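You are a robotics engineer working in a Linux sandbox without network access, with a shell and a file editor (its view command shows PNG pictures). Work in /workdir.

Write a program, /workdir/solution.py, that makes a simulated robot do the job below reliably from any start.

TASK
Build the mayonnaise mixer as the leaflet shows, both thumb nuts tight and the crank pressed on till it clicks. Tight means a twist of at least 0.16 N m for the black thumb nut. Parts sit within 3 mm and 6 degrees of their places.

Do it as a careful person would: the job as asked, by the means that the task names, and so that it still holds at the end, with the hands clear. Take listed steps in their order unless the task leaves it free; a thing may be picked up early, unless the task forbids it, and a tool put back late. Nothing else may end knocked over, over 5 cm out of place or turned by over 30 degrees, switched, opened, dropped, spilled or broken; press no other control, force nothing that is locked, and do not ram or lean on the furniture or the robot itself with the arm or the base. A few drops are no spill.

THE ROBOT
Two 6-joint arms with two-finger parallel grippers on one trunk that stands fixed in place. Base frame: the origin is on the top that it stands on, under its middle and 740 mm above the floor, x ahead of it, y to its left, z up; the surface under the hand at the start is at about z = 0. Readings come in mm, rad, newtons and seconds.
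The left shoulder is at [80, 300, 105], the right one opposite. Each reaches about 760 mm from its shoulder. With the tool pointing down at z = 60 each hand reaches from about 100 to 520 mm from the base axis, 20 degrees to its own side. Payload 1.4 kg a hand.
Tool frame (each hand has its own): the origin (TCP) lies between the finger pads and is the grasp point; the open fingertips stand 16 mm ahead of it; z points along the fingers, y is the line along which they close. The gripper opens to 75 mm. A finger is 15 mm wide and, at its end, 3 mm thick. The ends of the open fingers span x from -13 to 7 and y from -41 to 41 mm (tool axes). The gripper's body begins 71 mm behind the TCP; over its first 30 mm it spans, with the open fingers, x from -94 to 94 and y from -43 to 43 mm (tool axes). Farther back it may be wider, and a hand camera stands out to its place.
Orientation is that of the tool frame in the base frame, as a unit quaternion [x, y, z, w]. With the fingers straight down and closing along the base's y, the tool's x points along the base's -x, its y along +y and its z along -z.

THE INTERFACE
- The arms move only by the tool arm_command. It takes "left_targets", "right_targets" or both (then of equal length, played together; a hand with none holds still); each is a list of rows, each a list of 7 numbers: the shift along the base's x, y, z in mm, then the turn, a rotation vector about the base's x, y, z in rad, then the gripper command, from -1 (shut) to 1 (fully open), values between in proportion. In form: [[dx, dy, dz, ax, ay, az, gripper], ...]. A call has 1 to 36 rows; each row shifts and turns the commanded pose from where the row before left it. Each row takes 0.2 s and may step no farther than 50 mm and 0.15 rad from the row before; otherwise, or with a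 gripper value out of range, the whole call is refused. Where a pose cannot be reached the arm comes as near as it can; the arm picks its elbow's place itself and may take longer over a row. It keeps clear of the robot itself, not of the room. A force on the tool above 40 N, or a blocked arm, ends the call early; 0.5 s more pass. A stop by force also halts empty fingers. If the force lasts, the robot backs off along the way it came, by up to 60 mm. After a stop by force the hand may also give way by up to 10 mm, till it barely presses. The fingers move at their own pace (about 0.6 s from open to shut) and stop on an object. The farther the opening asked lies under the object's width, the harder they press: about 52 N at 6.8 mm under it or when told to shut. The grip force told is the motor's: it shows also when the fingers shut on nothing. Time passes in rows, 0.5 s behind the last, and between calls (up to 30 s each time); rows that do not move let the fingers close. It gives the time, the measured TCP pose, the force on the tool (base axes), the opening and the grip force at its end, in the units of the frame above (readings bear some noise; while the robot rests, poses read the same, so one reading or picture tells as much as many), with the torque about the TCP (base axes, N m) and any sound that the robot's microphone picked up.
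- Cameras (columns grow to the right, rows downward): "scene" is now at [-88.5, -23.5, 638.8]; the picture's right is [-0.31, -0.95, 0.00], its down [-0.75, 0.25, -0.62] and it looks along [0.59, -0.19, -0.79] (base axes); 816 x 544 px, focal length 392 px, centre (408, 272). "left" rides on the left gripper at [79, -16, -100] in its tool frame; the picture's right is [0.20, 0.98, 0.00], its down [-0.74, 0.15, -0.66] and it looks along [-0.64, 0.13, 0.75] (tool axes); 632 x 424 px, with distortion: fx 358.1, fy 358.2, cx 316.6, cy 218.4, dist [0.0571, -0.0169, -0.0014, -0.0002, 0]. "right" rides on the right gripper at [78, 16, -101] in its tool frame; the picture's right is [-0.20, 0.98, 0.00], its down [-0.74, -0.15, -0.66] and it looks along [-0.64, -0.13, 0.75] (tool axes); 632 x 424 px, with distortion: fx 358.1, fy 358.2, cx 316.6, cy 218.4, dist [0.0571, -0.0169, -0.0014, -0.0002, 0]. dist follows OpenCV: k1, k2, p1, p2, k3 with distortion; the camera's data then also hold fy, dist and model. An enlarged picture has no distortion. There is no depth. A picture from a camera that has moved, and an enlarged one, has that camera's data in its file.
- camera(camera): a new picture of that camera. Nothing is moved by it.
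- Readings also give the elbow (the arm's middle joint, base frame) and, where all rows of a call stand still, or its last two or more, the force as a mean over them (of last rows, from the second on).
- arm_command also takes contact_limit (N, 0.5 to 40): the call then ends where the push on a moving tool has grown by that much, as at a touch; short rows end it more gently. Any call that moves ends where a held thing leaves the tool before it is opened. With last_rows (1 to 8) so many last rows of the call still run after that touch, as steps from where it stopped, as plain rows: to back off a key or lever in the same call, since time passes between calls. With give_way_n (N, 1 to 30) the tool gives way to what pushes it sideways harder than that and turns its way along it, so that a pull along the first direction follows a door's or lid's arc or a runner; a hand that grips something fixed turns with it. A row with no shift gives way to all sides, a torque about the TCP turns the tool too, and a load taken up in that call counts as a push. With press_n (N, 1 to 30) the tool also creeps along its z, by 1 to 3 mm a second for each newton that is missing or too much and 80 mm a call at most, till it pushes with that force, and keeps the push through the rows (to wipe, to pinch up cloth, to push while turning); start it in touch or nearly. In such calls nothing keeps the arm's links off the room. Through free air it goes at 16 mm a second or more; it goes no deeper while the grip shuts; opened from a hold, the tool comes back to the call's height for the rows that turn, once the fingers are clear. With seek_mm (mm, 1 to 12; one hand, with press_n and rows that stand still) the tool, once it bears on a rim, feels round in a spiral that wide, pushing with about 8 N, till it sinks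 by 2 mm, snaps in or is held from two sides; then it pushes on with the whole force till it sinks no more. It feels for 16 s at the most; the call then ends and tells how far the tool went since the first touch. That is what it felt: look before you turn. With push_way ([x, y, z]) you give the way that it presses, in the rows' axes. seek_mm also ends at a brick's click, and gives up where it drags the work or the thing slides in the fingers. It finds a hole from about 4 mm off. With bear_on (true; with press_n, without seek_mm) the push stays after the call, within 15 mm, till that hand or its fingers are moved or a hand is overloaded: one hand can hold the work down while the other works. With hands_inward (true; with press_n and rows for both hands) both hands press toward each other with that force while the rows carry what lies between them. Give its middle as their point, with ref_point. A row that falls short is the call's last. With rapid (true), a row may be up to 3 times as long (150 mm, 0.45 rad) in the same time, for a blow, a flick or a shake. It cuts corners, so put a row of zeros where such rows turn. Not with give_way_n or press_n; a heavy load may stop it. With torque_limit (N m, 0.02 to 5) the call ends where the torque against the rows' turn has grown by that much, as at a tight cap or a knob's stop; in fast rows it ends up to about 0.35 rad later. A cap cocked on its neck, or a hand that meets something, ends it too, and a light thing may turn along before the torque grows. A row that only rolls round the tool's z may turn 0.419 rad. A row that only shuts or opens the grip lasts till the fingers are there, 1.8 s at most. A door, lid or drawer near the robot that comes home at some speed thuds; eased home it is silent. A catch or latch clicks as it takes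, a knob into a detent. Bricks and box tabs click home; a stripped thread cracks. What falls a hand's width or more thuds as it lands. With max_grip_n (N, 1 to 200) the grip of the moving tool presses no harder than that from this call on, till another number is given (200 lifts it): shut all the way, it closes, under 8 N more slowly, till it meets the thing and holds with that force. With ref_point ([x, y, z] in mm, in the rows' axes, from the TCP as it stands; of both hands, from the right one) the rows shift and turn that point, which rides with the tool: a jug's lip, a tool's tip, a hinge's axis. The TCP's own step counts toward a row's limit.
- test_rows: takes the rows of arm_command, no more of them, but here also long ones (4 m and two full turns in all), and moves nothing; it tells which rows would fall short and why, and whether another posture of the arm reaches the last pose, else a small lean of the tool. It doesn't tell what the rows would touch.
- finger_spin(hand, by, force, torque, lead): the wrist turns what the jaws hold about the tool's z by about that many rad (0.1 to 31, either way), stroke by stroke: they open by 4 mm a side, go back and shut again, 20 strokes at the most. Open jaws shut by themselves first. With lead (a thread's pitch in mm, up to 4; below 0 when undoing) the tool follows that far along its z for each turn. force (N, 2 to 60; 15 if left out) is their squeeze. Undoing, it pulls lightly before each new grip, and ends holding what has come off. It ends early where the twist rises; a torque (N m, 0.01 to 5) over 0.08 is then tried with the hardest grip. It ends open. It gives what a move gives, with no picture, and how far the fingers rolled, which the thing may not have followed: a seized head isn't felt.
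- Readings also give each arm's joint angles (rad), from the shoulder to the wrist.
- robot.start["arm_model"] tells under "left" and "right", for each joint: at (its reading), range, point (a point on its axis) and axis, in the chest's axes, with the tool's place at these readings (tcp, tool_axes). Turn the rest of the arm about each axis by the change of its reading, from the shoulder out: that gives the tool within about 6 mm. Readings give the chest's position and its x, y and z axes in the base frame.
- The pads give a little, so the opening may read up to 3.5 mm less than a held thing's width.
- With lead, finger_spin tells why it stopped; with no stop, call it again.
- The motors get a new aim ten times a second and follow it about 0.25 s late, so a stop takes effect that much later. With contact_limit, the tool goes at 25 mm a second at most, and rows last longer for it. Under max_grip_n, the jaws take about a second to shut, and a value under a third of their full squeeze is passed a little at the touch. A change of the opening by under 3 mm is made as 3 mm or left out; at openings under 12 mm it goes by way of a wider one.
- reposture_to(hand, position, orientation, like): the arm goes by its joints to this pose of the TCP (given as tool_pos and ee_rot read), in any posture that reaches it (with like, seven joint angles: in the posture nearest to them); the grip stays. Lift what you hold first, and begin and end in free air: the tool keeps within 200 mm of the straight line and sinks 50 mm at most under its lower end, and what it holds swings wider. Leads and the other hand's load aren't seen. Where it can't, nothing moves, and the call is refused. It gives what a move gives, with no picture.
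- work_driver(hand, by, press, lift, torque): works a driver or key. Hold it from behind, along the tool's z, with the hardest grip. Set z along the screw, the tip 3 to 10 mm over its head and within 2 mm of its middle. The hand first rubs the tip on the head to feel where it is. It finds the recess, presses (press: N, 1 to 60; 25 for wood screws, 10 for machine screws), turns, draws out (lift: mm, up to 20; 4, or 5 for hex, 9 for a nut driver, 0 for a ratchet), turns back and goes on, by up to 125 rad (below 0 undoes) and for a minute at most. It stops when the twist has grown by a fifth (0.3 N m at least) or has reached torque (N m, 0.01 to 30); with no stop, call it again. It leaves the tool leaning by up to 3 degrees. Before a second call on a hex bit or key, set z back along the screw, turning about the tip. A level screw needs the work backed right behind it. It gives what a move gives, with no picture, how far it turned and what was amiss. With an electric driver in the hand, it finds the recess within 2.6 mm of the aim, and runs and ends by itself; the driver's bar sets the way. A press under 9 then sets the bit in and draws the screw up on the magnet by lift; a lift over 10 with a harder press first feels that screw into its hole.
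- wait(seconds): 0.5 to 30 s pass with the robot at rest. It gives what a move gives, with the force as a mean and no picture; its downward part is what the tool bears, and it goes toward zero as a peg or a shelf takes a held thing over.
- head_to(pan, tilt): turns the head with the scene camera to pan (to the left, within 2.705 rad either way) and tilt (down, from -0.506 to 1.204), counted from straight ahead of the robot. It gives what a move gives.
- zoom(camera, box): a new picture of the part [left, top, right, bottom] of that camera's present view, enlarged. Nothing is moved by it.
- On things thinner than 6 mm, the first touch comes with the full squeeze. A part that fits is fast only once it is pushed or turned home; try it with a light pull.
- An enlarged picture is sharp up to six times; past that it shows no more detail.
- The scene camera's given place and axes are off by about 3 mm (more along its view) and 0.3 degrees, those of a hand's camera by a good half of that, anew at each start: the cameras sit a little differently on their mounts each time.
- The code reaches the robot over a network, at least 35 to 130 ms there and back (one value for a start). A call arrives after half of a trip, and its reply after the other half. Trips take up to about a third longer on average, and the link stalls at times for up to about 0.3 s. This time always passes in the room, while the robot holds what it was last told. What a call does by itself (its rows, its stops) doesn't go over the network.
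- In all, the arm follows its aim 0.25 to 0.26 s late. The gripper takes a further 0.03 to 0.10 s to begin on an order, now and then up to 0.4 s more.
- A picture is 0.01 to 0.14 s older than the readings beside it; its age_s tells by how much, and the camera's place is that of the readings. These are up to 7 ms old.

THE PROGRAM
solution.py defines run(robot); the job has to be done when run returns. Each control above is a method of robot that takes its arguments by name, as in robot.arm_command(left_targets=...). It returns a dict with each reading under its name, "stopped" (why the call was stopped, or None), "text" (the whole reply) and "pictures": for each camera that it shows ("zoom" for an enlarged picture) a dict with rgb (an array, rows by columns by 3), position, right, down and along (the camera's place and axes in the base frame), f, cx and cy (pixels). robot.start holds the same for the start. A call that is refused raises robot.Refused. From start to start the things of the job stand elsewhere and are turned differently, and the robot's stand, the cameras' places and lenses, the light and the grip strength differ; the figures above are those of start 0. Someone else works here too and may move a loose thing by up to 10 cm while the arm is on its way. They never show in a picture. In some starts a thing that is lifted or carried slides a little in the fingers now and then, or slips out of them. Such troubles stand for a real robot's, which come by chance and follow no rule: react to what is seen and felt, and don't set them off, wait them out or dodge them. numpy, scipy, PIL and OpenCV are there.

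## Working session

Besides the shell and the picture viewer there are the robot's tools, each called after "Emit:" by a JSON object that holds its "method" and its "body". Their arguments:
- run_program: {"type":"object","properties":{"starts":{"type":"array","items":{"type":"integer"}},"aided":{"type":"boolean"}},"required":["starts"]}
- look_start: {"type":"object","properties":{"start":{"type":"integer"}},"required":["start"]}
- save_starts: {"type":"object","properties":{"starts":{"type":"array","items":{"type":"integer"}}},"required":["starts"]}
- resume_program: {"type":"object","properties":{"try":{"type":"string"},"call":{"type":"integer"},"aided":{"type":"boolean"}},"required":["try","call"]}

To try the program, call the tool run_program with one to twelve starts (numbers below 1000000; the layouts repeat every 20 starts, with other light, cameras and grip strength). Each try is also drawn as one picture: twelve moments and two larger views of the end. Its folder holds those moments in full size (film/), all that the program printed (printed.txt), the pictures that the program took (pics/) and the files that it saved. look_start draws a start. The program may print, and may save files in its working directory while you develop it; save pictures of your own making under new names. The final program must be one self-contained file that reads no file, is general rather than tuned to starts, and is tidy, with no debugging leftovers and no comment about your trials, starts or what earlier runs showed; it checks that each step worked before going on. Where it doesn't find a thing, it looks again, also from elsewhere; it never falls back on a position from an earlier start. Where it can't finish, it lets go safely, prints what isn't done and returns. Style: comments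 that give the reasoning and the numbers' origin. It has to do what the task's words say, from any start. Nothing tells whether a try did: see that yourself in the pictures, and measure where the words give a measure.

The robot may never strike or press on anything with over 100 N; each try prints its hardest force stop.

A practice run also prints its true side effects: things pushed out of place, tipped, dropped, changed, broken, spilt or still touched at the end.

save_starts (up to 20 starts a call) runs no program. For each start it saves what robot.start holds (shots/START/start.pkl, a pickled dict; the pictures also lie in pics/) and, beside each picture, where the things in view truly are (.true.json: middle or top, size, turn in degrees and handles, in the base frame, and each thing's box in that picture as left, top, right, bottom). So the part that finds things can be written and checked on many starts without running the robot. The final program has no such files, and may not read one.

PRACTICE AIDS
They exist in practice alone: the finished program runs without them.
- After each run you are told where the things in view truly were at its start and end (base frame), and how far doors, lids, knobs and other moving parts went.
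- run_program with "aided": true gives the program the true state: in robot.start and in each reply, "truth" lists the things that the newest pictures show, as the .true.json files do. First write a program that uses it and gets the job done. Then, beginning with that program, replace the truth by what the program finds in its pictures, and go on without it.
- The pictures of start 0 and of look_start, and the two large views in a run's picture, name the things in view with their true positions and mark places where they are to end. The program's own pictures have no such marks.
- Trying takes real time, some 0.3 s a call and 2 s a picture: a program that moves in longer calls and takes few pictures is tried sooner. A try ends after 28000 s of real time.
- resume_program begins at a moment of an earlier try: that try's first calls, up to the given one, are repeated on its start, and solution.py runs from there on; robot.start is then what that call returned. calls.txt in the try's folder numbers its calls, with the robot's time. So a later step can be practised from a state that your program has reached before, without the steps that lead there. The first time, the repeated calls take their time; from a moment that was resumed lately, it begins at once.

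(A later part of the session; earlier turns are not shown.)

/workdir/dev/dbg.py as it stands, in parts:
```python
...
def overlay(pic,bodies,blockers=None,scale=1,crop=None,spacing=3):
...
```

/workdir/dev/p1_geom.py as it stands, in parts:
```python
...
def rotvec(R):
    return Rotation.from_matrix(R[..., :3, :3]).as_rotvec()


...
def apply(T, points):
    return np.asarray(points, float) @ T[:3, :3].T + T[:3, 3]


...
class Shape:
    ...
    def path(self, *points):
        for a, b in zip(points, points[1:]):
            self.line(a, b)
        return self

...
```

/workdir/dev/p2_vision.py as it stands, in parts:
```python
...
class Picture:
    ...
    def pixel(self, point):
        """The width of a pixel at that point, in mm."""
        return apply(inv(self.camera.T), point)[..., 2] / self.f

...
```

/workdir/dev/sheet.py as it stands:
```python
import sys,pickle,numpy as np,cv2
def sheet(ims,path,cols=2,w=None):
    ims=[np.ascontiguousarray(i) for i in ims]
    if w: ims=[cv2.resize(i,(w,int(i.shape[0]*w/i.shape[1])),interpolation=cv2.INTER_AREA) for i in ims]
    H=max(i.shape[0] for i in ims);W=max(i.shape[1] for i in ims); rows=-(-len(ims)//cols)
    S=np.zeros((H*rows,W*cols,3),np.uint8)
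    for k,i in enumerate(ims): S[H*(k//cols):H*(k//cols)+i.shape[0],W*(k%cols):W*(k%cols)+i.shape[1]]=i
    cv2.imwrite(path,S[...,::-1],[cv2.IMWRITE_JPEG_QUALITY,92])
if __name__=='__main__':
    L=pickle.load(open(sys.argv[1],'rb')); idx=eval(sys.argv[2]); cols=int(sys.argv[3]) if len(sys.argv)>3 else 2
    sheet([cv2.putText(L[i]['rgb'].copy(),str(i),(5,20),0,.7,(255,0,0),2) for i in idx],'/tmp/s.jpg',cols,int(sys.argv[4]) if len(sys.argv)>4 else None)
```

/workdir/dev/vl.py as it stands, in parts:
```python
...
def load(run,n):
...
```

```bash
cd /workdir; cat /tmp/crop.py; cat dev/vl.py; cat dev/dbg.py; awk '/== crank carried/{f=1} f&&n++<60' runs/029_start109/log.txt | cut -c1-190
```

```text
"""crop.py RUN body z half n1,n2 [raw] : crops round a point of a body"""
import sys; sys.path.insert(0,'/workdir/dev')
from vl import *
run,name,z,half=sys.argv[1],sys.argv[2],float(sys.argv[3]),float(sys.argv[4]); ims=[]; S=int(([a[1:] for a in sys.argv if a[0]=='@']+[300])[0])
for n in sys.argv[5].split(','):
    n,_,which=n.partition(':')
    d,allb,bodies,arms,pics=load(run,n); P=apply(allb[name].T,[0,0,z])
    for i,p in enumerate(pics):
        if which and str(i) not in which: continue
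        u,v=p.project(P); r=half/p.pixel(P); s=S/2/r
        M=np.array([[s,0,S/2-s*u],[0,s,S/2-s*v]]); im=cv2.warpAffine(p.rgb,M,(S,S),flags=cv2.INTER_CUBIC)
        if 'raw' not in sys.argv:
            for b in bodies:
                e=visible_edges(b,p,bodies+arms,3)
                for w in (p.project(apply(b.T,e[:,:3]))@M[:,:2].T+M[:,2]) if len(e) else []:
                    if abs(w).max()<2000: cv2.circle(im,tuple(int(round(x*16)) for x in w),12,(255,0,255),-1,cv2.LINE_AA,4)
        ims.append(cv2.putText(im,f'{n}',(5,20),0,.6,(255,255,0),2))
k=1860//S
while len(ims)%k and len(ims)>k: ims.append(ims[0]*0)
cv2.imwrite('/tmp/s.jpg',np.vstack([np.hstack(ims[i:i+k]) for i in range(0,len(ims),k)])[...,::-1])
"""view looks: vl.py RUN n1,n2,.. [width]  -> /tmp/s.jpg"""
import sys,glob; sys.path.insert(0,'/workdir/dev')
from dbg import *
from p9_job import *
class R: pass
def load(run,n):
    f=glob.glob(f'/workdir/runs/{run if "_" in str(run) else "%03d_*"%int(run)}/looks/{int(n):03d}_*.pkl')[0]; d=pickle.load(open(f,'rb'))
    r=R(); r.start=pickle.load(open('/workdir/shots/0/start.pkl','rb')); b=Job(r)
    allb={x.name:x for x in [b.stand,b.foot,b.board,b.rack,b.leaflet,b.rests,b.room]+b.parts}
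    bodies=[]
    for k,T in d['bodies'].items(): allb[k].parent=None
    for k,T in d['bodies'].items(): allb[k].T=T; bodies.append(allb[k])
    arms=[Body('arm',Shape().beads(bl),T,grow=1) for T,bl in d['arm']]
    pics=[Picture(dict(rgb=cv2.imdecode(p['jpg'],1),f=p['f'],cx=p['centre'][0]+.5,cy=p['centre'][1]+.5),Body(p['cam'],T=p['T'])) for p in d['pictures']]
    return d,allb,bodies,arms,pics
if __name__=='__main__':
    ims=[]; raw='raw' in sys.argv
    for n in sys.argv[2].split(','):
        n,_,which=n.partition(':')
        d,allb,bodies,arms,pics=load(sys.argv[1],n)
        for i,p in enumerate(pics):
            if not which or str(i) in which: ims.append(cv2.putText(p.rgb.copy() if raw else overlay(p,bodies,bodies+arms,spacing=5),f'{n} {d["tag"]}',(5,20),0,.6,(255,255,0),2))
    sheet(ims,'/tmp/s.jpg',int(sys.argv[3]) if len(sys.argv)>3 else 2,int(sys.argv[4]) if len(sys.argv)>4 and sys.argv[4].isdigit() else None)
from p2_vision import *
from sheet import sheet
import pickle
np.set_printoptions(linewidth=200,suppress=True,precision=3)
def undist(P):
    if 'dist' not in P: return P
    K=np.array([[P['f'],0,P['cx']-.5],[0,P['fy'],P['cy']-.5],[0,0,1]]); K2=K.copy(); K2[1,1]=P['f']
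    Q=dict(P); Q['rgb']=cv2.undistort(P['rgb'],K,np.array(P['dist'],float),None,K2); return Q
def overlay(pic,bodies,blockers=None,scale=1,crop=None,spacing=3):
    im=cv2.resize(pic.rgb,None,fx=scale,fy=scale,interpolation=cv2.INTER_CUBIC)
    for b in bodies:
        e=visible_edges(b,pic,bodies if blockers is None else blockers,spacing)
        if len(e):
            for u in (pic.project(apply(b.T,e[:,:3]))+.5)*scale-.5:
                cv2.circle(im,tuple(int(round(x*16)) for x in u),10,(255,0,255),-1,cv2.LINE_AA,4)
    if crop is not None: x0,y0,x1,y1=[max(int(c*scale),0) for c in crop]; im=im[y0:y1,x0:x1]
    return im
def ground(pic,uv,z):
    d=pic.ray(uv); e=pic.camera.T[:3,3]; return e+d*(z-e[2])/d[2]
== crank carried  call 885  t 1631  real 2189
      bring [ 10.8  -2.6 -18.2] [-0.3 -1.2  2. ]
      bring [ 0.6 -1.5 -3.7] [-0.6  1.4  0.1]
      bring [ 1.9 -0.7  3.8] [-0.2 -1.4 -0.1]
      bring [-0.5  0.2 -7.5] [ 0.4  1.8 -0.2]
      trim [-1.9 -0.8  0.9] [-0.4 -0.3 -0.3]
      trim [-0.6 -0.1  2.2] [-0.2 -0.7 -0.2]
    look 129 sure 1.04 hand [ 0.3 -0.4 -0.1] offset [-1.3 -0.7  0.2  3.3 -1.6  4.9] {'crank': 0.96, 'large gear': 0.85, 'stand': 1.21}
      part [ 0.3 -0.3  0.2] [-0.2 -0.8  0.5] at [ 273.1 -291.6  226.9]
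    lined up? [-0.5  0.   1.9] [ 0.   0.6 -0.8]
      trim [-0.5  0.   1.9] [ 0.   0.6 -0.8]
      trim [-0.4 -0.3  1.9] [-0.1  0.5 -0.2]
      lower 14.9 [-1.1  0.3] [0.3, 0.1, 4.0]
      lower 14.7 [-0.9  0. ] [0.5, -0.9, 5.7]
      stuck 15.4
    look 130 sure 1.03 hand [-0.4 -0.9 -1. ] offset [-1.4 -0.6  0.3  3.4 -1.5  4.8] {'crank': 0.95, 'large gear': 0.89, 'stand': -1.0}
      part [-0.4 -1.3 -1. ] [-0.3  0.2  0.4] at [ 272.8 -292.2  229.7]
      bring [-0.4  0.4 -0.4] [ 0.2  2.8 -0.6]
      bring [-1.2 -0.9 -1.5] [ 0.   0.1 -0. ]
      bring [ 0.8 -0.3  0. ] [-0.1 -0.1 -0.1]
      trim [ 0.8 -0.3  0. ] [-0.1 -0.1 -0.1]
    look 131 sure 1.06 hand [ 0.3  0.5 -0.3] offset [-1.  -0.4  0.2  3.5 -1.2  5. ] {'crank': 0.96, 'large gear': 0.84, 'stand': 1.2}
      part [ 0.2  0.4 -0.2] [-0.   0.2  0.1] at [ 272.8 -291.3  228.2]
    lined up? [ 0.6 -0.7  0.2] [-0.2 -0.3 -0.2]
      trim [ 0.6 -0.7  0.2] [-0.2 -0.3 -0.2]
      trim [1.6 0.3 1.1] [ 0.1 -0.6  0. ]
      trim [-0.4  0.2  1.3] [ 0.1 -0.2 -0.1]
      lower 14.0 [-0.5  0.2] [0.8, 0.4, 4.8]
      lower 13.6 [-0.1  0.4] [-0.5, -0.3, 6.4]
      stuck 13.8
    look 132 sure 1.05 hand [-0.7 -0.2  0.6] offset [-1.4 -0.7  0.2  3.5 -1.6  4.8] {'crank': 0.95, 'large gear': 0.86, 'stand': -1.0}
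      part [-0.4  0.3  0.2] [-0.4 -0.8 -0.7] at [ 272.5 -291.4  229.1]
      bring [ 0.3 -0.8  0. ] [0.5 2.6 0.5]
      bring [ 1.7 -0.7 -0.3] [-0.1 -0.2 -0.2]
      trim [ 1.7 -0.7 -0.3] [-0.1 -0.2 -0.2]
      trim [-0.5  0.6 -1.6] [ 0.3  0.4 -0.3]
    look 133 sure 1.04 hand [ 0.2  1.  -0.5] offset [-1.1 -0.4  0.1  3.6 -1.5  5.1] {'crank': 0.97, 'large gear': 0.87, 'stand': 1.2}
      part [ 0.   0.8 -0.1] [0.4 0.4 0.2] at [ 274.  -291.8  230. ]
    lined up? [-0.7 -0.1 -1.5] [-0.1 -0.1 -0.5]
      trim [-0.7 -0.1 -1.5] [-0.1 -0.1 -0.5]
      trim [-0.2 -0.4 -2.4] [-0.3 -0.3 -0.2]
      lower 14.8 [-0.1  0.3] [0.4, 1.6, 2.1]
      lower 13.6 [-0.5 -0.3] [0.6, 0.0, 3.7]
      lower 13.5 [-0.1  0.2] [-0.3, -0.1, 4.3]
      lower 13.3 [-0.3  0.6] [-0.3, 0.9, 6.1]
      seek None ['the right tool went since the first touch: [1.5, -0.3, -0.8]']
      aim_here [ 0.003 -0.007 -0.005  0.     0.001  0.   ] None
      tries [0.72, 0.89]
    look 134 sure 1.01 hand [-0.3 -0.7  0.9] offset [-1.3 -0.7  0.2  3.5 -1.6  4.9] {'crank': 0.93, 'large gear': 0.84, 'stand': -1.0}
      part [-0.8 -1.2 -0. ] [-0.   4.3  1.3] at [ 275.5 -293.1  226.8]
      stuck 13.5
    look 135 sure 1.00 hand [-0.7  0.3 -0.6] offset [-1.3 -0.7  0.2  3.7 -1.7  4.8] {'crank': 0.96, 'large gear': 0.85, 'stand': -1.0}
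      part [-0.3  0.4 -0.9] [ 0.7  0.9 -0. ] at [ 277.4 -292.9  230. ]
      bring [-3.9  0.6 -0.7] [-1.   2.5 -0. ]
      bring [-1.   1.3 -1.3] [-0.7 -0.1  2.1]
      bring [ 0.9 -1.2  0.2] [-0.8 -0.5  1.4]
      bring [1.1 0.1 0.8] [-0.6 -0.6  1.4]
      trim [-0.4 -1.3  0.2] [-0.4 -0.2  0.7]
      trim [-0.9  1.3 -0.5] [0.4 0.  0.8]
      trim [ 1.   1.3 -0. ] [ 0.4 -0.2  0.3]
```

```bash
cd /workdir; python /tmp/crop.py 029_start109 crank 5 30 129,131 raw @620; cp /tmp/s.jpg /tmp/s1.jpg; python /tmp/crop.py 029_start109 crank 5 30 129 @620; python - <<'E'
import cv2,numpy as np
a=cv2.imread('/tmp/s1.jpg'); b=cv2.imread('/tmp/s.jpg'); cv2.imwrite('/tmp/s.jpg',np.vstack([a[:620],b]))
import pickle
t=pickle.load(open('/workdir/runs/029_start109/truth.pkl','rb'))
for n in sorted(t):
    if 880<n<925:
        for x in t[n]:
            if 'crank' in x['name'] or 'large' in x['name']: print(n,{k:v for k,v in x.items() if k not in('box','size')})
E
```

```text
881 {'name': 'large gear', 'centre': [255.0, -303.0, 180.0], 'yaw': -63.0, 'tilt': 0, 'foot_top_z': [151.0, 209.0]}
881 {'name': 'mixer crank', 'centre': [262.0, -291.0, 249.0], 'yaw': 32.0, 'tilt': 2, 'foot_top_z': [229.0, 268.0]}
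882 {'name': 'large gear', 'centre': [255.0, -303.0, 180.0], 'yaw': -63.0, 'tilt': 0, 'foot_top_z': [151.0, 209.0]}
882 {'name': 'mixer crank', 'centre': [262.0, -291.0, 249.0], 'yaw': 32.0, 'tilt': 2, 'foot_top_z': [229.0, 268.0]}
883 {'name': 'large gear', 'centre': [255.0, -303.0, 180.0], 'yaw': -63.0, 'tilt': 0, 'foot_top_z': [151.0, 209.0]}
883 {'name': 'mixer crank', 'centre': [262.0, -291.0, 249.0], 'yaw': 32.0, 'tilt': 2, 'foot_top_z': [229.0, 268.0]}
884 {'name': 'large gear', 'centre': [255.0, -303.0, 180.0], 'yaw': -63.0, 'tilt': 0, 'foot_top_z': [151.0, 209.0]}
884 {'name': 'mixer crank', 'centre': [262.0, -291.0, 249.0], 'yaw': 32.0, 'tilt': 2, 'foot_top_z': [229.0, 268.0]}
885 {'name': 'large gear', 'centre': [255.0, -303.0, 180.0], 'yaw': -63.0, 'tilt': 0, 'foot_top_z': [151.0, 209.0]}
885 {'name': 'mixer crank', 'centre': [262.0, -292.0, 248.0], 'yaw': 32.0, 'tilt': 2, 'foot_top_z': [229.0, 268.0]}
886 {'name': 'large gear', 'centre': [255.0, -303.0, 180.0], 'yaw': -63.0, 'tilt': 0, 'foot_top_z': [151.0, 209.0]}
886 {'name': 'mixer crank', 'centre': [270.0, -293.0, 233.0], 'yaw': 33.0, 'tilt': 4, 'foot_top_z': [213.0, 254.0]}
887 {'name': 'large gear', 'centre': [255.0, -303.0, 180.0], 'yaw': -63.0, 'tilt': 0, 'foot_top_z': [151.0, 209.0]}
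887 {'name': 'mixer crank', 'centre': [270.0, -294.0, 226.0], 'yaw': 34.0, 'tilt': 2, 'foot_top_z': [207.0, 245.0]}
888 {'name': 'large gear', 'centre': [255.0, -303.0, 180.0], 'yaw': -63.0, 'tilt': 0, 'foot_top_z': [151.0, 209.0]}
888 {'name': 'mixer crank', 'centre': [270.0, -294.0, 237.0], 'yaw': 34.0, 'tilt': 4, 'foot_top_z': [216.0, 258.0]}
889 {'name': 'large gear', 'centre': [255.0, -303.0, 180.0], 'yaw': -63.0, 'tilt': 0, 'foot_top_z': [151.0, 209.0]}
889 {'name': 'mixer crank', 'centre': [273.0, -294.0, 230.0], 'yaw': 34.0, 'tilt': 3, 'foot_top_z': [210.0, 249.0]}
890 {'name': 'large gear', 'centre': [255.0, -303.0, 180.0], 'yaw': -63.0, 'tilt': 0, 'foot_top_z': [151.0, 209.0]}
890 {'name': 'mixer crank', 'centre': [272.0, -294.0, 228.0], 'yaw': 34.0, 'tilt': 2, 'foot_top_z': [209.0, 248.0]}
891 {'name': 'large gear', 'centre': [255.0, -303.0, 180.0], 'yaw': -63.0, 'tilt': 0, 'foot_top_z': [151.0, 209.0]}
891 {'name': 'mixer crank', 'centre': [272.0, -294.0, 228.0], 'yaw': 34.0, 'tilt': 2, 'foot_top_z': [209.0, 248.0]}
892 {'name': 'large gear', 'centre': [255.0, -303.0, 180.0], 'yaw': -63.0, 'tilt': 0, 'foot_top_z': [151.0, 209.0]}
892 {'name': 'mixer crank', 'centre': [272.0, -294.0, 228.0], 'yaw': 34.0, 'tilt': 2, 'foot_top_z': [209.0, 248.0]}
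893 {'name': 'large gear', 'centre': [255.0, -303.0, 180.0], 'yaw': -63.0, 'tilt': 0, 'foot_top_z': [151.0, 209.0]}
893 {'name': 'mixer crank', 'centre': [272.0, -294.0, 228.0], 'yaw': 34.0, 'tilt': 2, 'foot_top_z': [209.0, 248.0]}
894 {'name': 'large gear', 'centre': [255.0, -303.0, 180.0], 'yaw': -63.0, 'tilt': 0, 'foot_top_z': [151.0, 209.0]}
894 {'name': 'mixer crank', 'centre': [272.0, -294.0, 228.0], 'yaw': 33.0, 'tilt': 2, 'foot_top_z': [209.0, 248.0]}
895 {'name': 'large gear', 'centre': [255.0, -303.0, 180.0], 'yaw': -63.0, 'tilt': 0, 'foot_top_z': [151.0, 209.0]}
895 {'name': 'mixer crank', 'centre': [272.0, -294.0, 229.0], 'yaw': 33.0, 'tilt': 3, 'foot_top_z': [208.0, 249.0]}
896 {'name': 'large gear', 'centre': [255.0, -303.0, 180.0], 'yaw': -63.0, 'tilt': 0, 'foot_top_z': [151.0, 209.0]}
896 {'name': 'mixer crank', 'centre': [272.0, -294.0, 229.0], 'yaw': 33.0, 'tilt': 4, 'foot_top_z': [208.0, 250.0]}
897 {'name': 'large gear', 'centre': [255.0, -303.0, 180.0], 'yaw': -63.0, 'tilt': 0, 'foot_top_z': [151.0, 209.0]}
897 {'name': 'mixer crank', 'centre': [272.0, -294.0, 229.0], 'yaw': 33.0, 'tilt': 4, 'foot_top_z': [208.0, 250.0]}
898 {'name': 'large gear', 'centre': [255.0, -303.0, 180.0], 'yaw': -63.0, 'tilt': 0, 'foot_top_z': [151.0, 209.0]}
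898 {'name': 'mixer crank', 'centre': [272.0, -294.0, 231.0], 'yaw': 33.0, 'tilt': 4, 'foot_top_z': [210.0, 252.0]}
899 {'name': 'large gear', 'centre': [255.0, -303.0, 180.0], 'yaw': -63.0, 'tilt': 0, 'foot_top_z': [151.0, 209.0]}
899 {'name': 'mixer crank', 'centre': [272.0, -294.0, 231.0], 'yaw': 33.0, 'tilt': 4, 'foot_top_z': [210.0, 252.0]}
900 {'name': 'large gear', 'centre': [255.0, -303.0, 180.0], 'yaw': -63.0, 'tilt': 0, 'foot_top_z': [151.0, 209.0]}
900 {'name': 'mixer crank', 'centre': [272.0, -294.0, 231.0], 'yaw': 33.0, 'tilt': 4, 'foot_top_z': [210.0, 252.0]}
901 {'name': 'large gear', 'centre': [255.0, -303.0, 180.0], 'yaw': -63.0, 'tilt': 0, 'foot_top_z': [151.0, 209.0]}
901 {'name': 'mixer crank', 'centre': [272.0, -294.0, 231.0], 'yaw': 33.0, 'tilt': 4, 'foot_top_z': [210.0, 252.0]}
902 {'name': 'large gear', 'centre': [255.0, -303.0, 180.0], 'yaw': -63.0, 'tilt': 0, 'foot_top_z': [151.0, 209.0]}
902 {'name': 'mixer crank', 'centre': [274.0, -293.0, 232.0], 'yaw': 32.0, 'tilt': 2, 'foot_top_z': [213.0, 252.0]}
903 {'name': 'large gear', 'centre': [255.0, -303.0, 180.0], 'yaw': -63.0, 'tilt': 0, 'foot_top_z': [151.0, 209.0]}
903 {'name': 'mixer crank', 'centre': [272.0, -293.0, 230.0], 'yaw': 32.0, 'tilt': 1, 'foot_top_z': [210.0, 249.0]}
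904 {'name': 'large gear', 'centre': [255.0, -303.0, 180.0], 'yaw': -63.0, 'tilt': 0, 'foot_top_z': [151.0, 209.0]}
904 {'name': 'mixer crank', 'centre': [272.0, -293.0, 230.0], 'yaw': 32.0, 'tilt': 1, 'foot_top_z': [210.0, 249.0]}
905 {'name': 'large gear', 'centre': [255.0, -303.0, 180.0], 'yaw': -63.0, 'tilt': 0, 'foot_top_z': [151.0, 209.0]}
905 {'name': 'mixer crank', 'centre': [272.0, -293.0, 230.0], 'yaw': 32.0, 'tilt': 1, 'foot_top_z': [210.0, 249.0]}
906 {'name': 'large gear', 'centre': [255.0, -303.0, 180.0], 'yaw': -63.0, 'tilt': 0, 'foot_top_z': [151.0, 209.0]}
906 {'name': 'mixer crank', 'centre': [272.0, -293.0, 230.0], 'yaw': 32.0, 'tilt': 1, 'foot_top_z': [210.0, 249.0]}
907 {'name': 'large gear', 'centre': [255.0, -303.0, 180.0], 'yaw': -63.0, 'tilt': 0, 'foot_top_z': [151.0, 209.0]}
907 {'name': 'mixer crank', 'centre': [271.0, -293.0, 229.0], 'yaw': 32.0, 'tilt': 1, 'foot_top_z': [210.0, 248.0]}
908 {'name': 'large gear', 'centre': [255.0, -303.0, 180.0], 'yaw': -63.0, 'tilt': 0, 'foot_top_z': [151.0, 209.0]}
908 {'name': 'mixer crank', 'centre': [273.0, -293.0, 229.0], 'yaw': 32.0, 'tilt': 2, 'foot_top_z': [210.0, 248.0]}
909 {'name': 'large gear', 'centre': [255.0, -303.0, 180.0], 'yaw': -63.0, 'tilt': 0, 'foot_top_z': [151.0, 209.0]}
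909 {'name': 'mixer crank', 'centre': [272.0, -293.0, 228.0], 'yaw': 32.0, 'tilt': 2, 'foot_top_z': [209.0, 248.0]}
910 {'name': 'large gear', 'centre': [255.0, -303.0, 180.0], 'yaw': -63.0, 'tilt': 0, 'foot_top_z': [151.0, 209.0]}
910 {'name': 'mixer crank', 'centre': [272.0, -293.0, 229.0], 'yaw': 32.0, 'tilt': 3, 'foot_top_z': [208.0, 249.0]}
911 {'name': 'large gear', 'centre': [255.0, -303.0, 180.0], 'yaw': -63.0, 'tilt': 0, 'foot_top_z': [151.0, 209.0]}
911 {'name': 'mixer crank', 'centre': [272.0, -293.0, 229.0], 'yaw': 32.0, 'tilt': 3, 'foot_top_z': [208.0, 249.0]}
912 {'name': 'large gear', 'centre': [255.0, -303.0, 180.0], 'yaw': -63.0, 'tilt': 0, 'foot_top_z': [151.0, 209.0]}
912 {'name': 'mixer crank', 'centre': [271.0, -293.0, 231.0], 'yaw': 32.0, 'tilt': 3, 'foot_top_z': [210.0, 251.0]}
913 {'name': 'large gear', 'centre': [255.0, -303.0, 180.0], 'yaw': -63.0, 'tilt': 0, 'foot_top_z': [151.0, 209.0]}
913 {'name': 'mixer crank', 'centre': [271.0, -293.0, 231.0], 'yaw': 32.0, 'tilt': 3, 'foot_top_z': [210.0, 251.0]}
914 {'name': 'large gear', 'centre': [255.0, -303.0, 180.0], 'yaw': -63.0, 'tilt': 0, 'foot_top_z': [151.0, 209.0]}
914 {'name': 'mixer crank', 'centre': [271.0, -293.0, 231.0], 'yaw': 32.0, 'tilt': 3, 'foot_top_z': [210.0, 251.0]}
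915 {'name': 'large gear', 'centre': [255.0, -303.0, 180.0], 'yaw': -63.0, 'tilt': 0, 'foot_top_z': [151.0, 209.0]}
915 {'name': 'mixer crank', 'centre': [271.0, -293.0, 231.0], 'yaw': 32.0, 'tilt': 3, 'foot_top_z': [210.0, 251.0]}
916 {'name': 'large gear', 'centre': [255.0, -303.0, 180.0], 'yaw': -63.0, 'tilt': 0, 'foot_top_z': [151.0, 209.0]}
916 {'name': 'mixer crank', 'centre': [271.0, -294.0, 230.0], 'yaw': 33.0, 'tilt': 1, 'foot_top_z': [211.0, 250.0]}
917 {'name': 'large gear', 'centre': [255.0, -303.0, 180.0], 'yaw': -63.0, 'tilt': 0, 'foot_top_z': [151.0, 209.0]}
917 {'name': 'mixer crank', 'centre': [273.0, -294.0, 231.0], 'yaw': 33.0, 'tilt': 1, 'foot_top_z': [212.0, 251.0]}
918 {'name': 'large gear', 'centre': [255.0, -303.0, 180.0], 'yaw': -63.0, 'tilt': 0, 'foot_top_z': [151.0, 209.0]}
918 {'name': 'mixer crank', 'centre': [273.0, -294.0, 231.0], 'yaw': 33.0, 'tilt': 1, 'foot_top_z': [212.0, 251.0]}
919 {'name': 'large gear', 'centre': [255.0, -303.0, 180.0], 'yaw': -63.0, 'tilt': 0, 'foot_top_z': [151.0, 209.0]}
919 {'name': 'mixer crank', 'centre': [273.0, -294.0, 231.0], 'yaw': 33.0, 'tilt': 1, 'foot_top_z': [212.0, 251.0]}
920 {'name': 'large gear', 'centre': [255.0, -303.0, 180.0], 'yaw': -63.0, 'tilt': 0, 'foot_top_z': [151.0, 209.0]}
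920 {'name': 'mixer crank', 'centre': [273.0, -294.0, 231.0], 'yaw': 33.0, 'tilt': 1, 'foot_top_z': [212.0, 251.0]}
921 {'name': 'large gear', 'centre': [255.0, -303.0, 180.0], 'yaw': -63.0, 'tilt': 0, 'foot_top_z': [151.0, 209.0]}
921 {'name': 'mixer crank', 'centre': [273.0, -294.0, 233.0], 'yaw': 33.0, 'tilt': 1, 'foot_top_z': [213.0, 252.0]}
922 {'name': 'large gear', 'centre': [255.0, -303.0, 180.0], 'yaw': -63.0, 'tilt': 0, 'foot_top_z': [151.0, 209.0]}
922 {'name': 'mixer crank', 'centre': [273.0, -294.0, 229.0], 'yaw': 33.0, 'tilt': 1, 'foot_top_z': [209.0, 248.0]}
923 {'name': 'large gear', 'centre': [255.0, -303.0, 180.0], 'yaw': -63.0, 'tilt': 0, 'foot_top_z': [151.0, 209.0]}
923 {'name': 'mixer crank', 'centre': [273.0, -294.0, 228.0], 'yaw': 33.0, 'tilt': 1, 'foot_top_z': [209.0, 247.0]}
924 {'name': 'large gear', 'centre': [255.0, -303.0, 180.0], 'yaw': -63.0, 'tilt': 0, 'foot_top_z': [151.0, 209.0]}
924 {'name': 'mixer crank', 'centre': [273.0, -294.0, 228.0], 'yaw': 33.0, 'tilt': 2, 'foot_top_z': [209.0, 248.0]}
```

View /tmp/s.jpg

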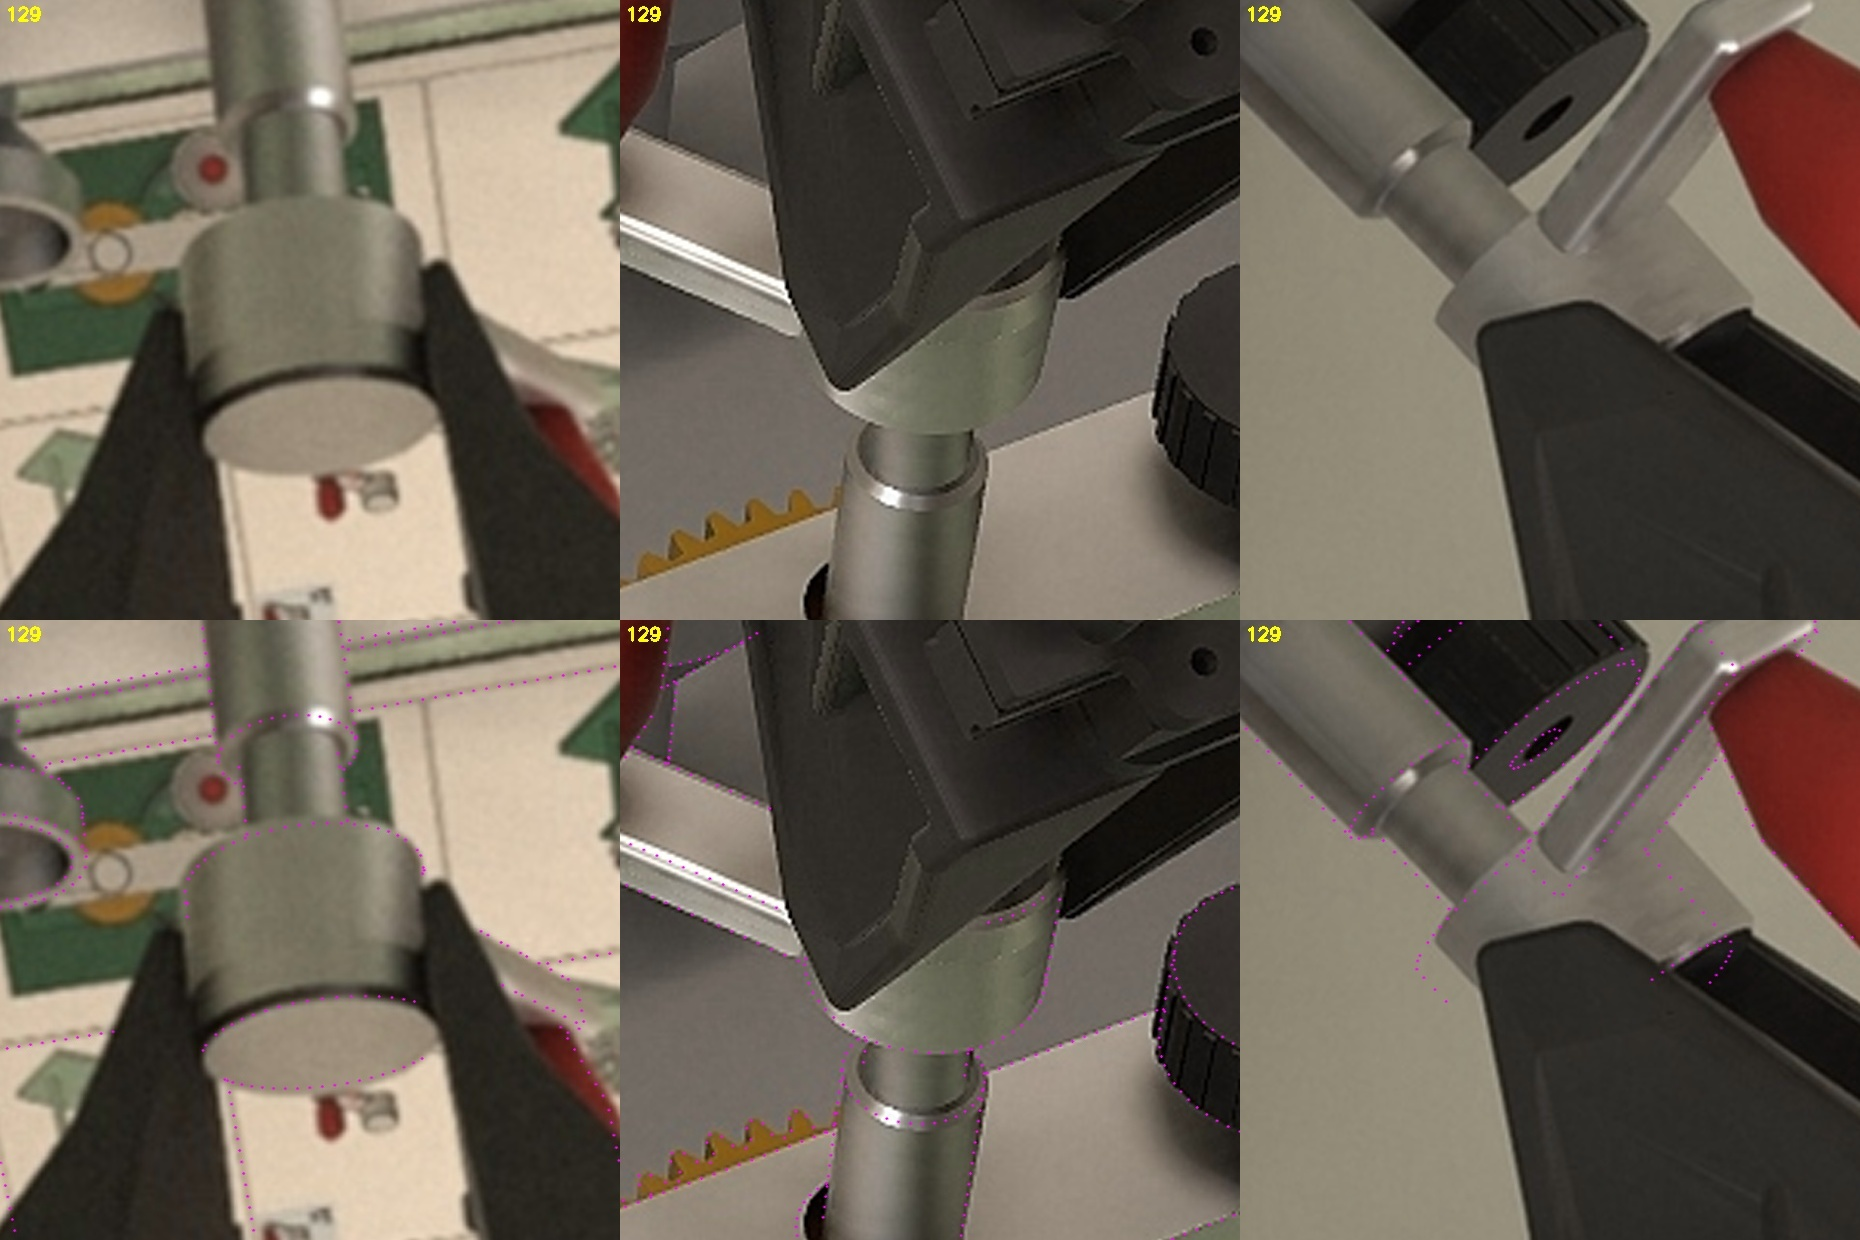

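```bash
cd /workdir; python - <<'E'
import sys; sys.path.insert(0,'/workdir/dev')
from vl import *
t=pickle.load(open('/workdir/runs/029_start109/truth.pkl','rb'))
print([x for x in t[891] if 'crank' in x['name']])
for n in (129,131,133):
    d,allb,bodies,arms,pics=load('029_start109',n)
    c=allb['crank'].T; g=allb['large gear'].T
    print(c[:3,3],np.degrees(np.arctan2(c[1,0],c[0,0])),c[:3,2],apply(g,[0,0,58]),g[:3,2],allb['stand'].T[:3,3])
    for p in pics: print('   ',p.camera.T[:3,3],p.camera.T[:3,2],p.pixel(c[:3,3]))
E
ls runs/029_start10[469]/looks | grep -i crank | tr '\n' ' '; ls dev /tmp/*.py
```

```text
[{'name': 'mixer crank', 'centre': [272.0, -294.0, 228.0], 'size': [61.0, 23.0, 37.0], 'yaw': 34.0, 'tilt': 2, 'foot_top_z': [209.0, 248.0]}]
[ 256.355 -301.206  208.677] 30.300253971289354 [ 0.016 -0.004  1.   ] [ 255.794 -301.154  207.586] [ 0.026 -0.005  1.   ] [ 253.773 -251.921   11.987]
    [ 129.054 -294.045  275.677] [ 0.946 -0.081 -0.314] 0.3777368139852285
    [-89.637 -33.62  643.665] [ 0.59  -0.284 -0.756] 0.3001630691863143
    [443.722 353.524 354.628] [-0.048 -0.997  0.052] 0.3051452463172691
[ 255.533 -300.606  210.26 ] 29.575838311860362 [ 0.037 -0.007  0.999] [ 256.007 -301.28   207.508] [ 0.032 -0.004  0.999] [ 253.732 -251.989   11.988]
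    [ 129.894 -290.438  279.97 ] [ 0.937 -0.102 -0.335] 0.3778540930217041
    [-89.698 -33.593 643.654] [ 0.59  -0.284 -0.756] 0.30014451745120824
    [443.839 353.458 354.645] [-0.048 -0.997  0.052] 0.3045564995829238
[ 256.776 -301.218  212.036] 29.75618619033032 [ 0.034 -0.005  0.999] [ 255.949 -301.344  207.515] [ 0.032 -0.004  0.999] [ 253.706 -252.021   11.989]
    [ 131.216 -293.097  282.396] [ 0.936 -0.089 -0.34 ] 0.3781497544741814
    [-89.741 -33.558 643.646] [ 0.59  -0.284 -0.755] 0.2999467613242394
    [443.928 353.348 354.718] [-0.049 -0.997  0.052] 0.30554317434201017
091_crank.pkl 092_crank.pkl 093_crank.pkl 094_crank.pkl 095_crank.pkl 096_crank.pkl 097_crank.pkl 098_crank.pkl 099_crank.pkl 100_crank_large_gear.pkl 101_crank_large_gear.pkl 102_crank_large_gear.pkl 103_crank_large_gear.pkl 104_crank_large_gear.pkl 100_crank.pkl 101_crank.pkl 102_crank.pkl 103_crank.pkl 104_crank.pkl 105_crank.pkl 106_crank.pkl 107_crank.pkl 108_crank.pkl 109_crank_large_gear.pkl 110_crank_large_gear.pkl 111_crank_large_gear.pkl 112_crank_large_gear.pkl 113_crank_large_gear.pkl 114_crank_large_gear.pkl 115_crank_large_gear.pkl 117_crank_large_gear.pkl 118_crank.pkl 119_crank.pkl 120_crank.pkl 121_crank_large_gear.pkl 123_crank_large_gear.pkl 124_crank.pkl 125_crank.pkl 126_crank.pkl 127_crank_large_gear.pkl 107_crank.pkl 108_crank.pkl 109_crank.pkl 110_crank.pkl 111_crank.pkl 112_crank.pkl 113_crank.pkl 114_crank.pkl 115_crank.pkl 116_crank.pkl 117_crank.pkl 118_crank.pkl 119_crank.pkl 120_crank.pkl 121_crank.pkl 122_crank.pkl 123_crank.pkl 124_crank.pkl 125_crank.pkl 126_crank.pkl 127_crank.pkl 128_crank_large_gear.pkl 129_crank_large_gear.pkl 130_crank_large_gear.pkl 131_crank_large_gear.pkl 132_crank_large_gear.pkl 133_crank_large_gear.pkl 134_crank_large_gear.pkl 135_crank_large_gear.pkl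 136_crank_large_gear.pkl 137_crank_large_gear.pkl 138_crank_large_gear.pkl 139_crank_large_gear.pkl 140_crank.pkl 141_crank.pkl 142_crank.pkl 143_crank.pkl 145_crank.pkl 146_crank.pkl 147_crank.pkl 148_crank_large_gear.pkl 149_crank_large_gear.pkl 150_crank_large_gear.pkl 151_crank_large_gear.pkl /tmp/a.py
/tmp/b.py
/tmp/c.py
/tmp/col.py
/tmp/crop.py
/tmp/d.py
/tmp/e.py
/tmp/e1.py
/tmp/e2.py
/tmp/e3.py
/tmp/e4.py
/tmp/ed.py
/tmp/f1.py
/tmp/f2.py
/tmp/f3.py
/tmp/lay.py
/tmp/mock.py
/tmp/mos.py
/tmp/p9_old.py
/tmp/prof.py
/tmp/t10.py
/tmp/t11.py
/tmp/t12.py
/tmp/t13.py
/tmp/t2.py
/tmp/t3.py
/tmp/t4.py
/tmp/t5.py
/tmp/t6.py
/tmp/t7.py
/tmp/t8.py
/tmp/t9.py
/tmp/tfind.py
/tmp/tplan.py
/tmp/tplan2.py

dev:
__pycache__
brief.sh
dbg.py
devlog.py
ex.py
ex2.py
kin0.py
models_dev.py
p1_geom.py
p2_vision.py
p3_kin.py
p4_parts.py
p5_arm.py
p6_find.py
p7_bench.py
p8_plan.py
p9_job.py
run_dev.py
sheet.py
vc.py
vl.py
```

```bash
cd /workdir; python - <<'E'
import sys; sys.path.insert(0,'/workdir/dev')
from vl import *
d,allb,bodies,arms,pics=load('029_start109',129)
cv2.imwrite('/tmp/s.jpg',overlay(pics[2],bodies,bodies+arms,scale=2.8,spacing=3)[...,::-1])
import glob,os
for f in sorted(glob.glob('runs/029_start109/looks/*.pkl'))[1::4]:
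    d=pickle.load(open(f,'rb'))
    L=[p for p in d['pictures'] if p['cam'].startswith('left')]
    if L:
        S=d['bodies']['stand']; C=inv(S)@L[0]['T']; p=apply(inv(C),[0,0,160]); p2=apply(inv(C),[0,0,0])
        print(os.path.basename(f)[:28].ljust(28),S[:3,3].round(1),np.degrees(rotvec(S)).round(2),C[:3,3].round(1),(p[:2]/p[2]*650).round(1),(p2[:2]/p2[2]*650).round(1),' '.join(f"{k[:7]}:{apply(inv(S)@T,[0,0,z])[:2].round(1)}" for k,z in (('large gear',58),('left thumb nut',8),('right thumb nut',8)) if k in d['bodies'] for T in [d['bodies'][k]] if T[2,3]>100))
E
```

```text
002_three_views.pkl          [ 254.5 -252.4   12. ] [ -0.    -0.   -90.08] [-607.4  189.   338.6] [-275.1  -59.6] [-392.2 -191.9] 
006_jar.pkl                  [ 254.3 -252.4   12. ] [  0.    -0.   -90.09] [-607.2  189.7  338.4] [-279.7  -55.4] [-397.8 -187.5] 
014_bridge.pkl               [ 254.2 -252.3   12. ] [ -0.01   0.02 -90.17] [-607.3  189.   338.5] [-281.8  -55.8] [-400.7 -187.9] 
022_left_beater_bridge.pkl   [ 254.1 -252.    12. ] [ -0.02   0.02 -90.13] [-606.6  189.3  339.3] [-283.3  -54.4] [-402.4 -186.3] 
030_right_beater_bridge.pkl  [ 254.1 -251.9   12. ] [ -0.03   0.02 -90.12] [-606.   189.3  340.1] [-283.6  -55. ] [-403.  -186.9] 
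034_right_beater_bridge.pkl  [ 254.2 -251.9   12. ] [ -0.03   0.02 -90.06] [-605.6  189.8  340.5] [-284.1  -55.3] [-403.7 -187.2] 
038_left_small_gear_left_bea [ 254.3 -252.    12. ] [ -0.03   0.02 -90.1 ] [-605.8  189.2  340.9] [-283.5  -55.8] [-402.9 -187.6] 
074_large_gear_bridge.pkl    [ 254.  -251.8   12. ] [  0.01   0.01 -90.12] [-605.8  189.   341.4] [-283.4  -56.7] [-402.9 -188.5] large g:[48.5  0.9]
082_strap.pkl                [ 254.1 -251.9   12. ] [  0.02  -0.01 -90.22] [-606.3  187.7  341.7] [-283.   -57.6] [-402.6 -189.3] large g:[48.9  1.4]
094_left_thumb_nut.pkl       [ 254.1 -251.8   12. ] [  0.01  -0.03 -90.14] [-605.8  188.4  342.6] [-283.6  -57.5] [-403.4 -189.1] large g:[48.9  1.4] left th:[-94.6   0.4]
098_right_thumb_nut.pkl      [ 254.  -251.9   12. ] [  0.01  -0.03 -90.11] [-605.8  188.9  342.6] [-283.3  -57.8] [-403.  -189.3] large g:[48.9  1.4] left th:[-94.6   0.4] right t:[97.6  1.3]
106_right_thumb_nut.pkl      [ 253.8 -251.8   12. ] [  0.    -0.04 -90.15] [-605.7  188.4  342.8] [-283.3  -57.6] [-403.  -189.1] large g:[48.9  1.4] left th:[-94.6   0.4] right t:[96.1  1.3]
130_crank_large_gear.pkl     [ 253.8 -252.1   12. ] [  0.01  -0.02 -90.13] [-606.1  188.8  342.6] [-282.6  -57.7] [-402.3 -189. ] large g:[49.2  2.5] left th:[-94.6   0.4] right t:[96.1  1.3]
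134_crank_large_gear.pkl     [ 253.7 -252.2   12. ] [  0.01  -0.01 -90.11] [-605.9  189.1  342.6] [-282.6  -57.8] [-402.5 -189. ] large g:[49.3  3.7] left th:[-94.6   0.4] right t:[96.1  1.3]
138_crank_large_gear.pkl     [ 253.7 -252.2   12. ] [ -0.    -0.01 -90.14] [-605.7  188.8  342.9] [-282.9  -57.6] [-402.9 -188.8] large g:[48.9  3.9] left th:[-94.6   0.4] right t:[96.1  1.3]
150_crank_large_gear.pkl     [ 254.3 -252.1   12. ] [  0.05  -0.18 -90.12] [-605.   189.6  343.2] [-282.9  -57.8] [-402.6 -189.2] large g:[49.2  2.7] left th:[-94.6   0.4] right t:[96.1  1.3]
162_drip_pin_funnel.pkl      [ 254.4 -252.1   12. ] [  0.04  -0.19 -90.23] [-605.4  188.1  343.2] [-282.2  -57.9] [-402.2 -189. ] large g:[48.8  2.3] left th:[-94.6   0.4] right t:[96.1  1.3]
```

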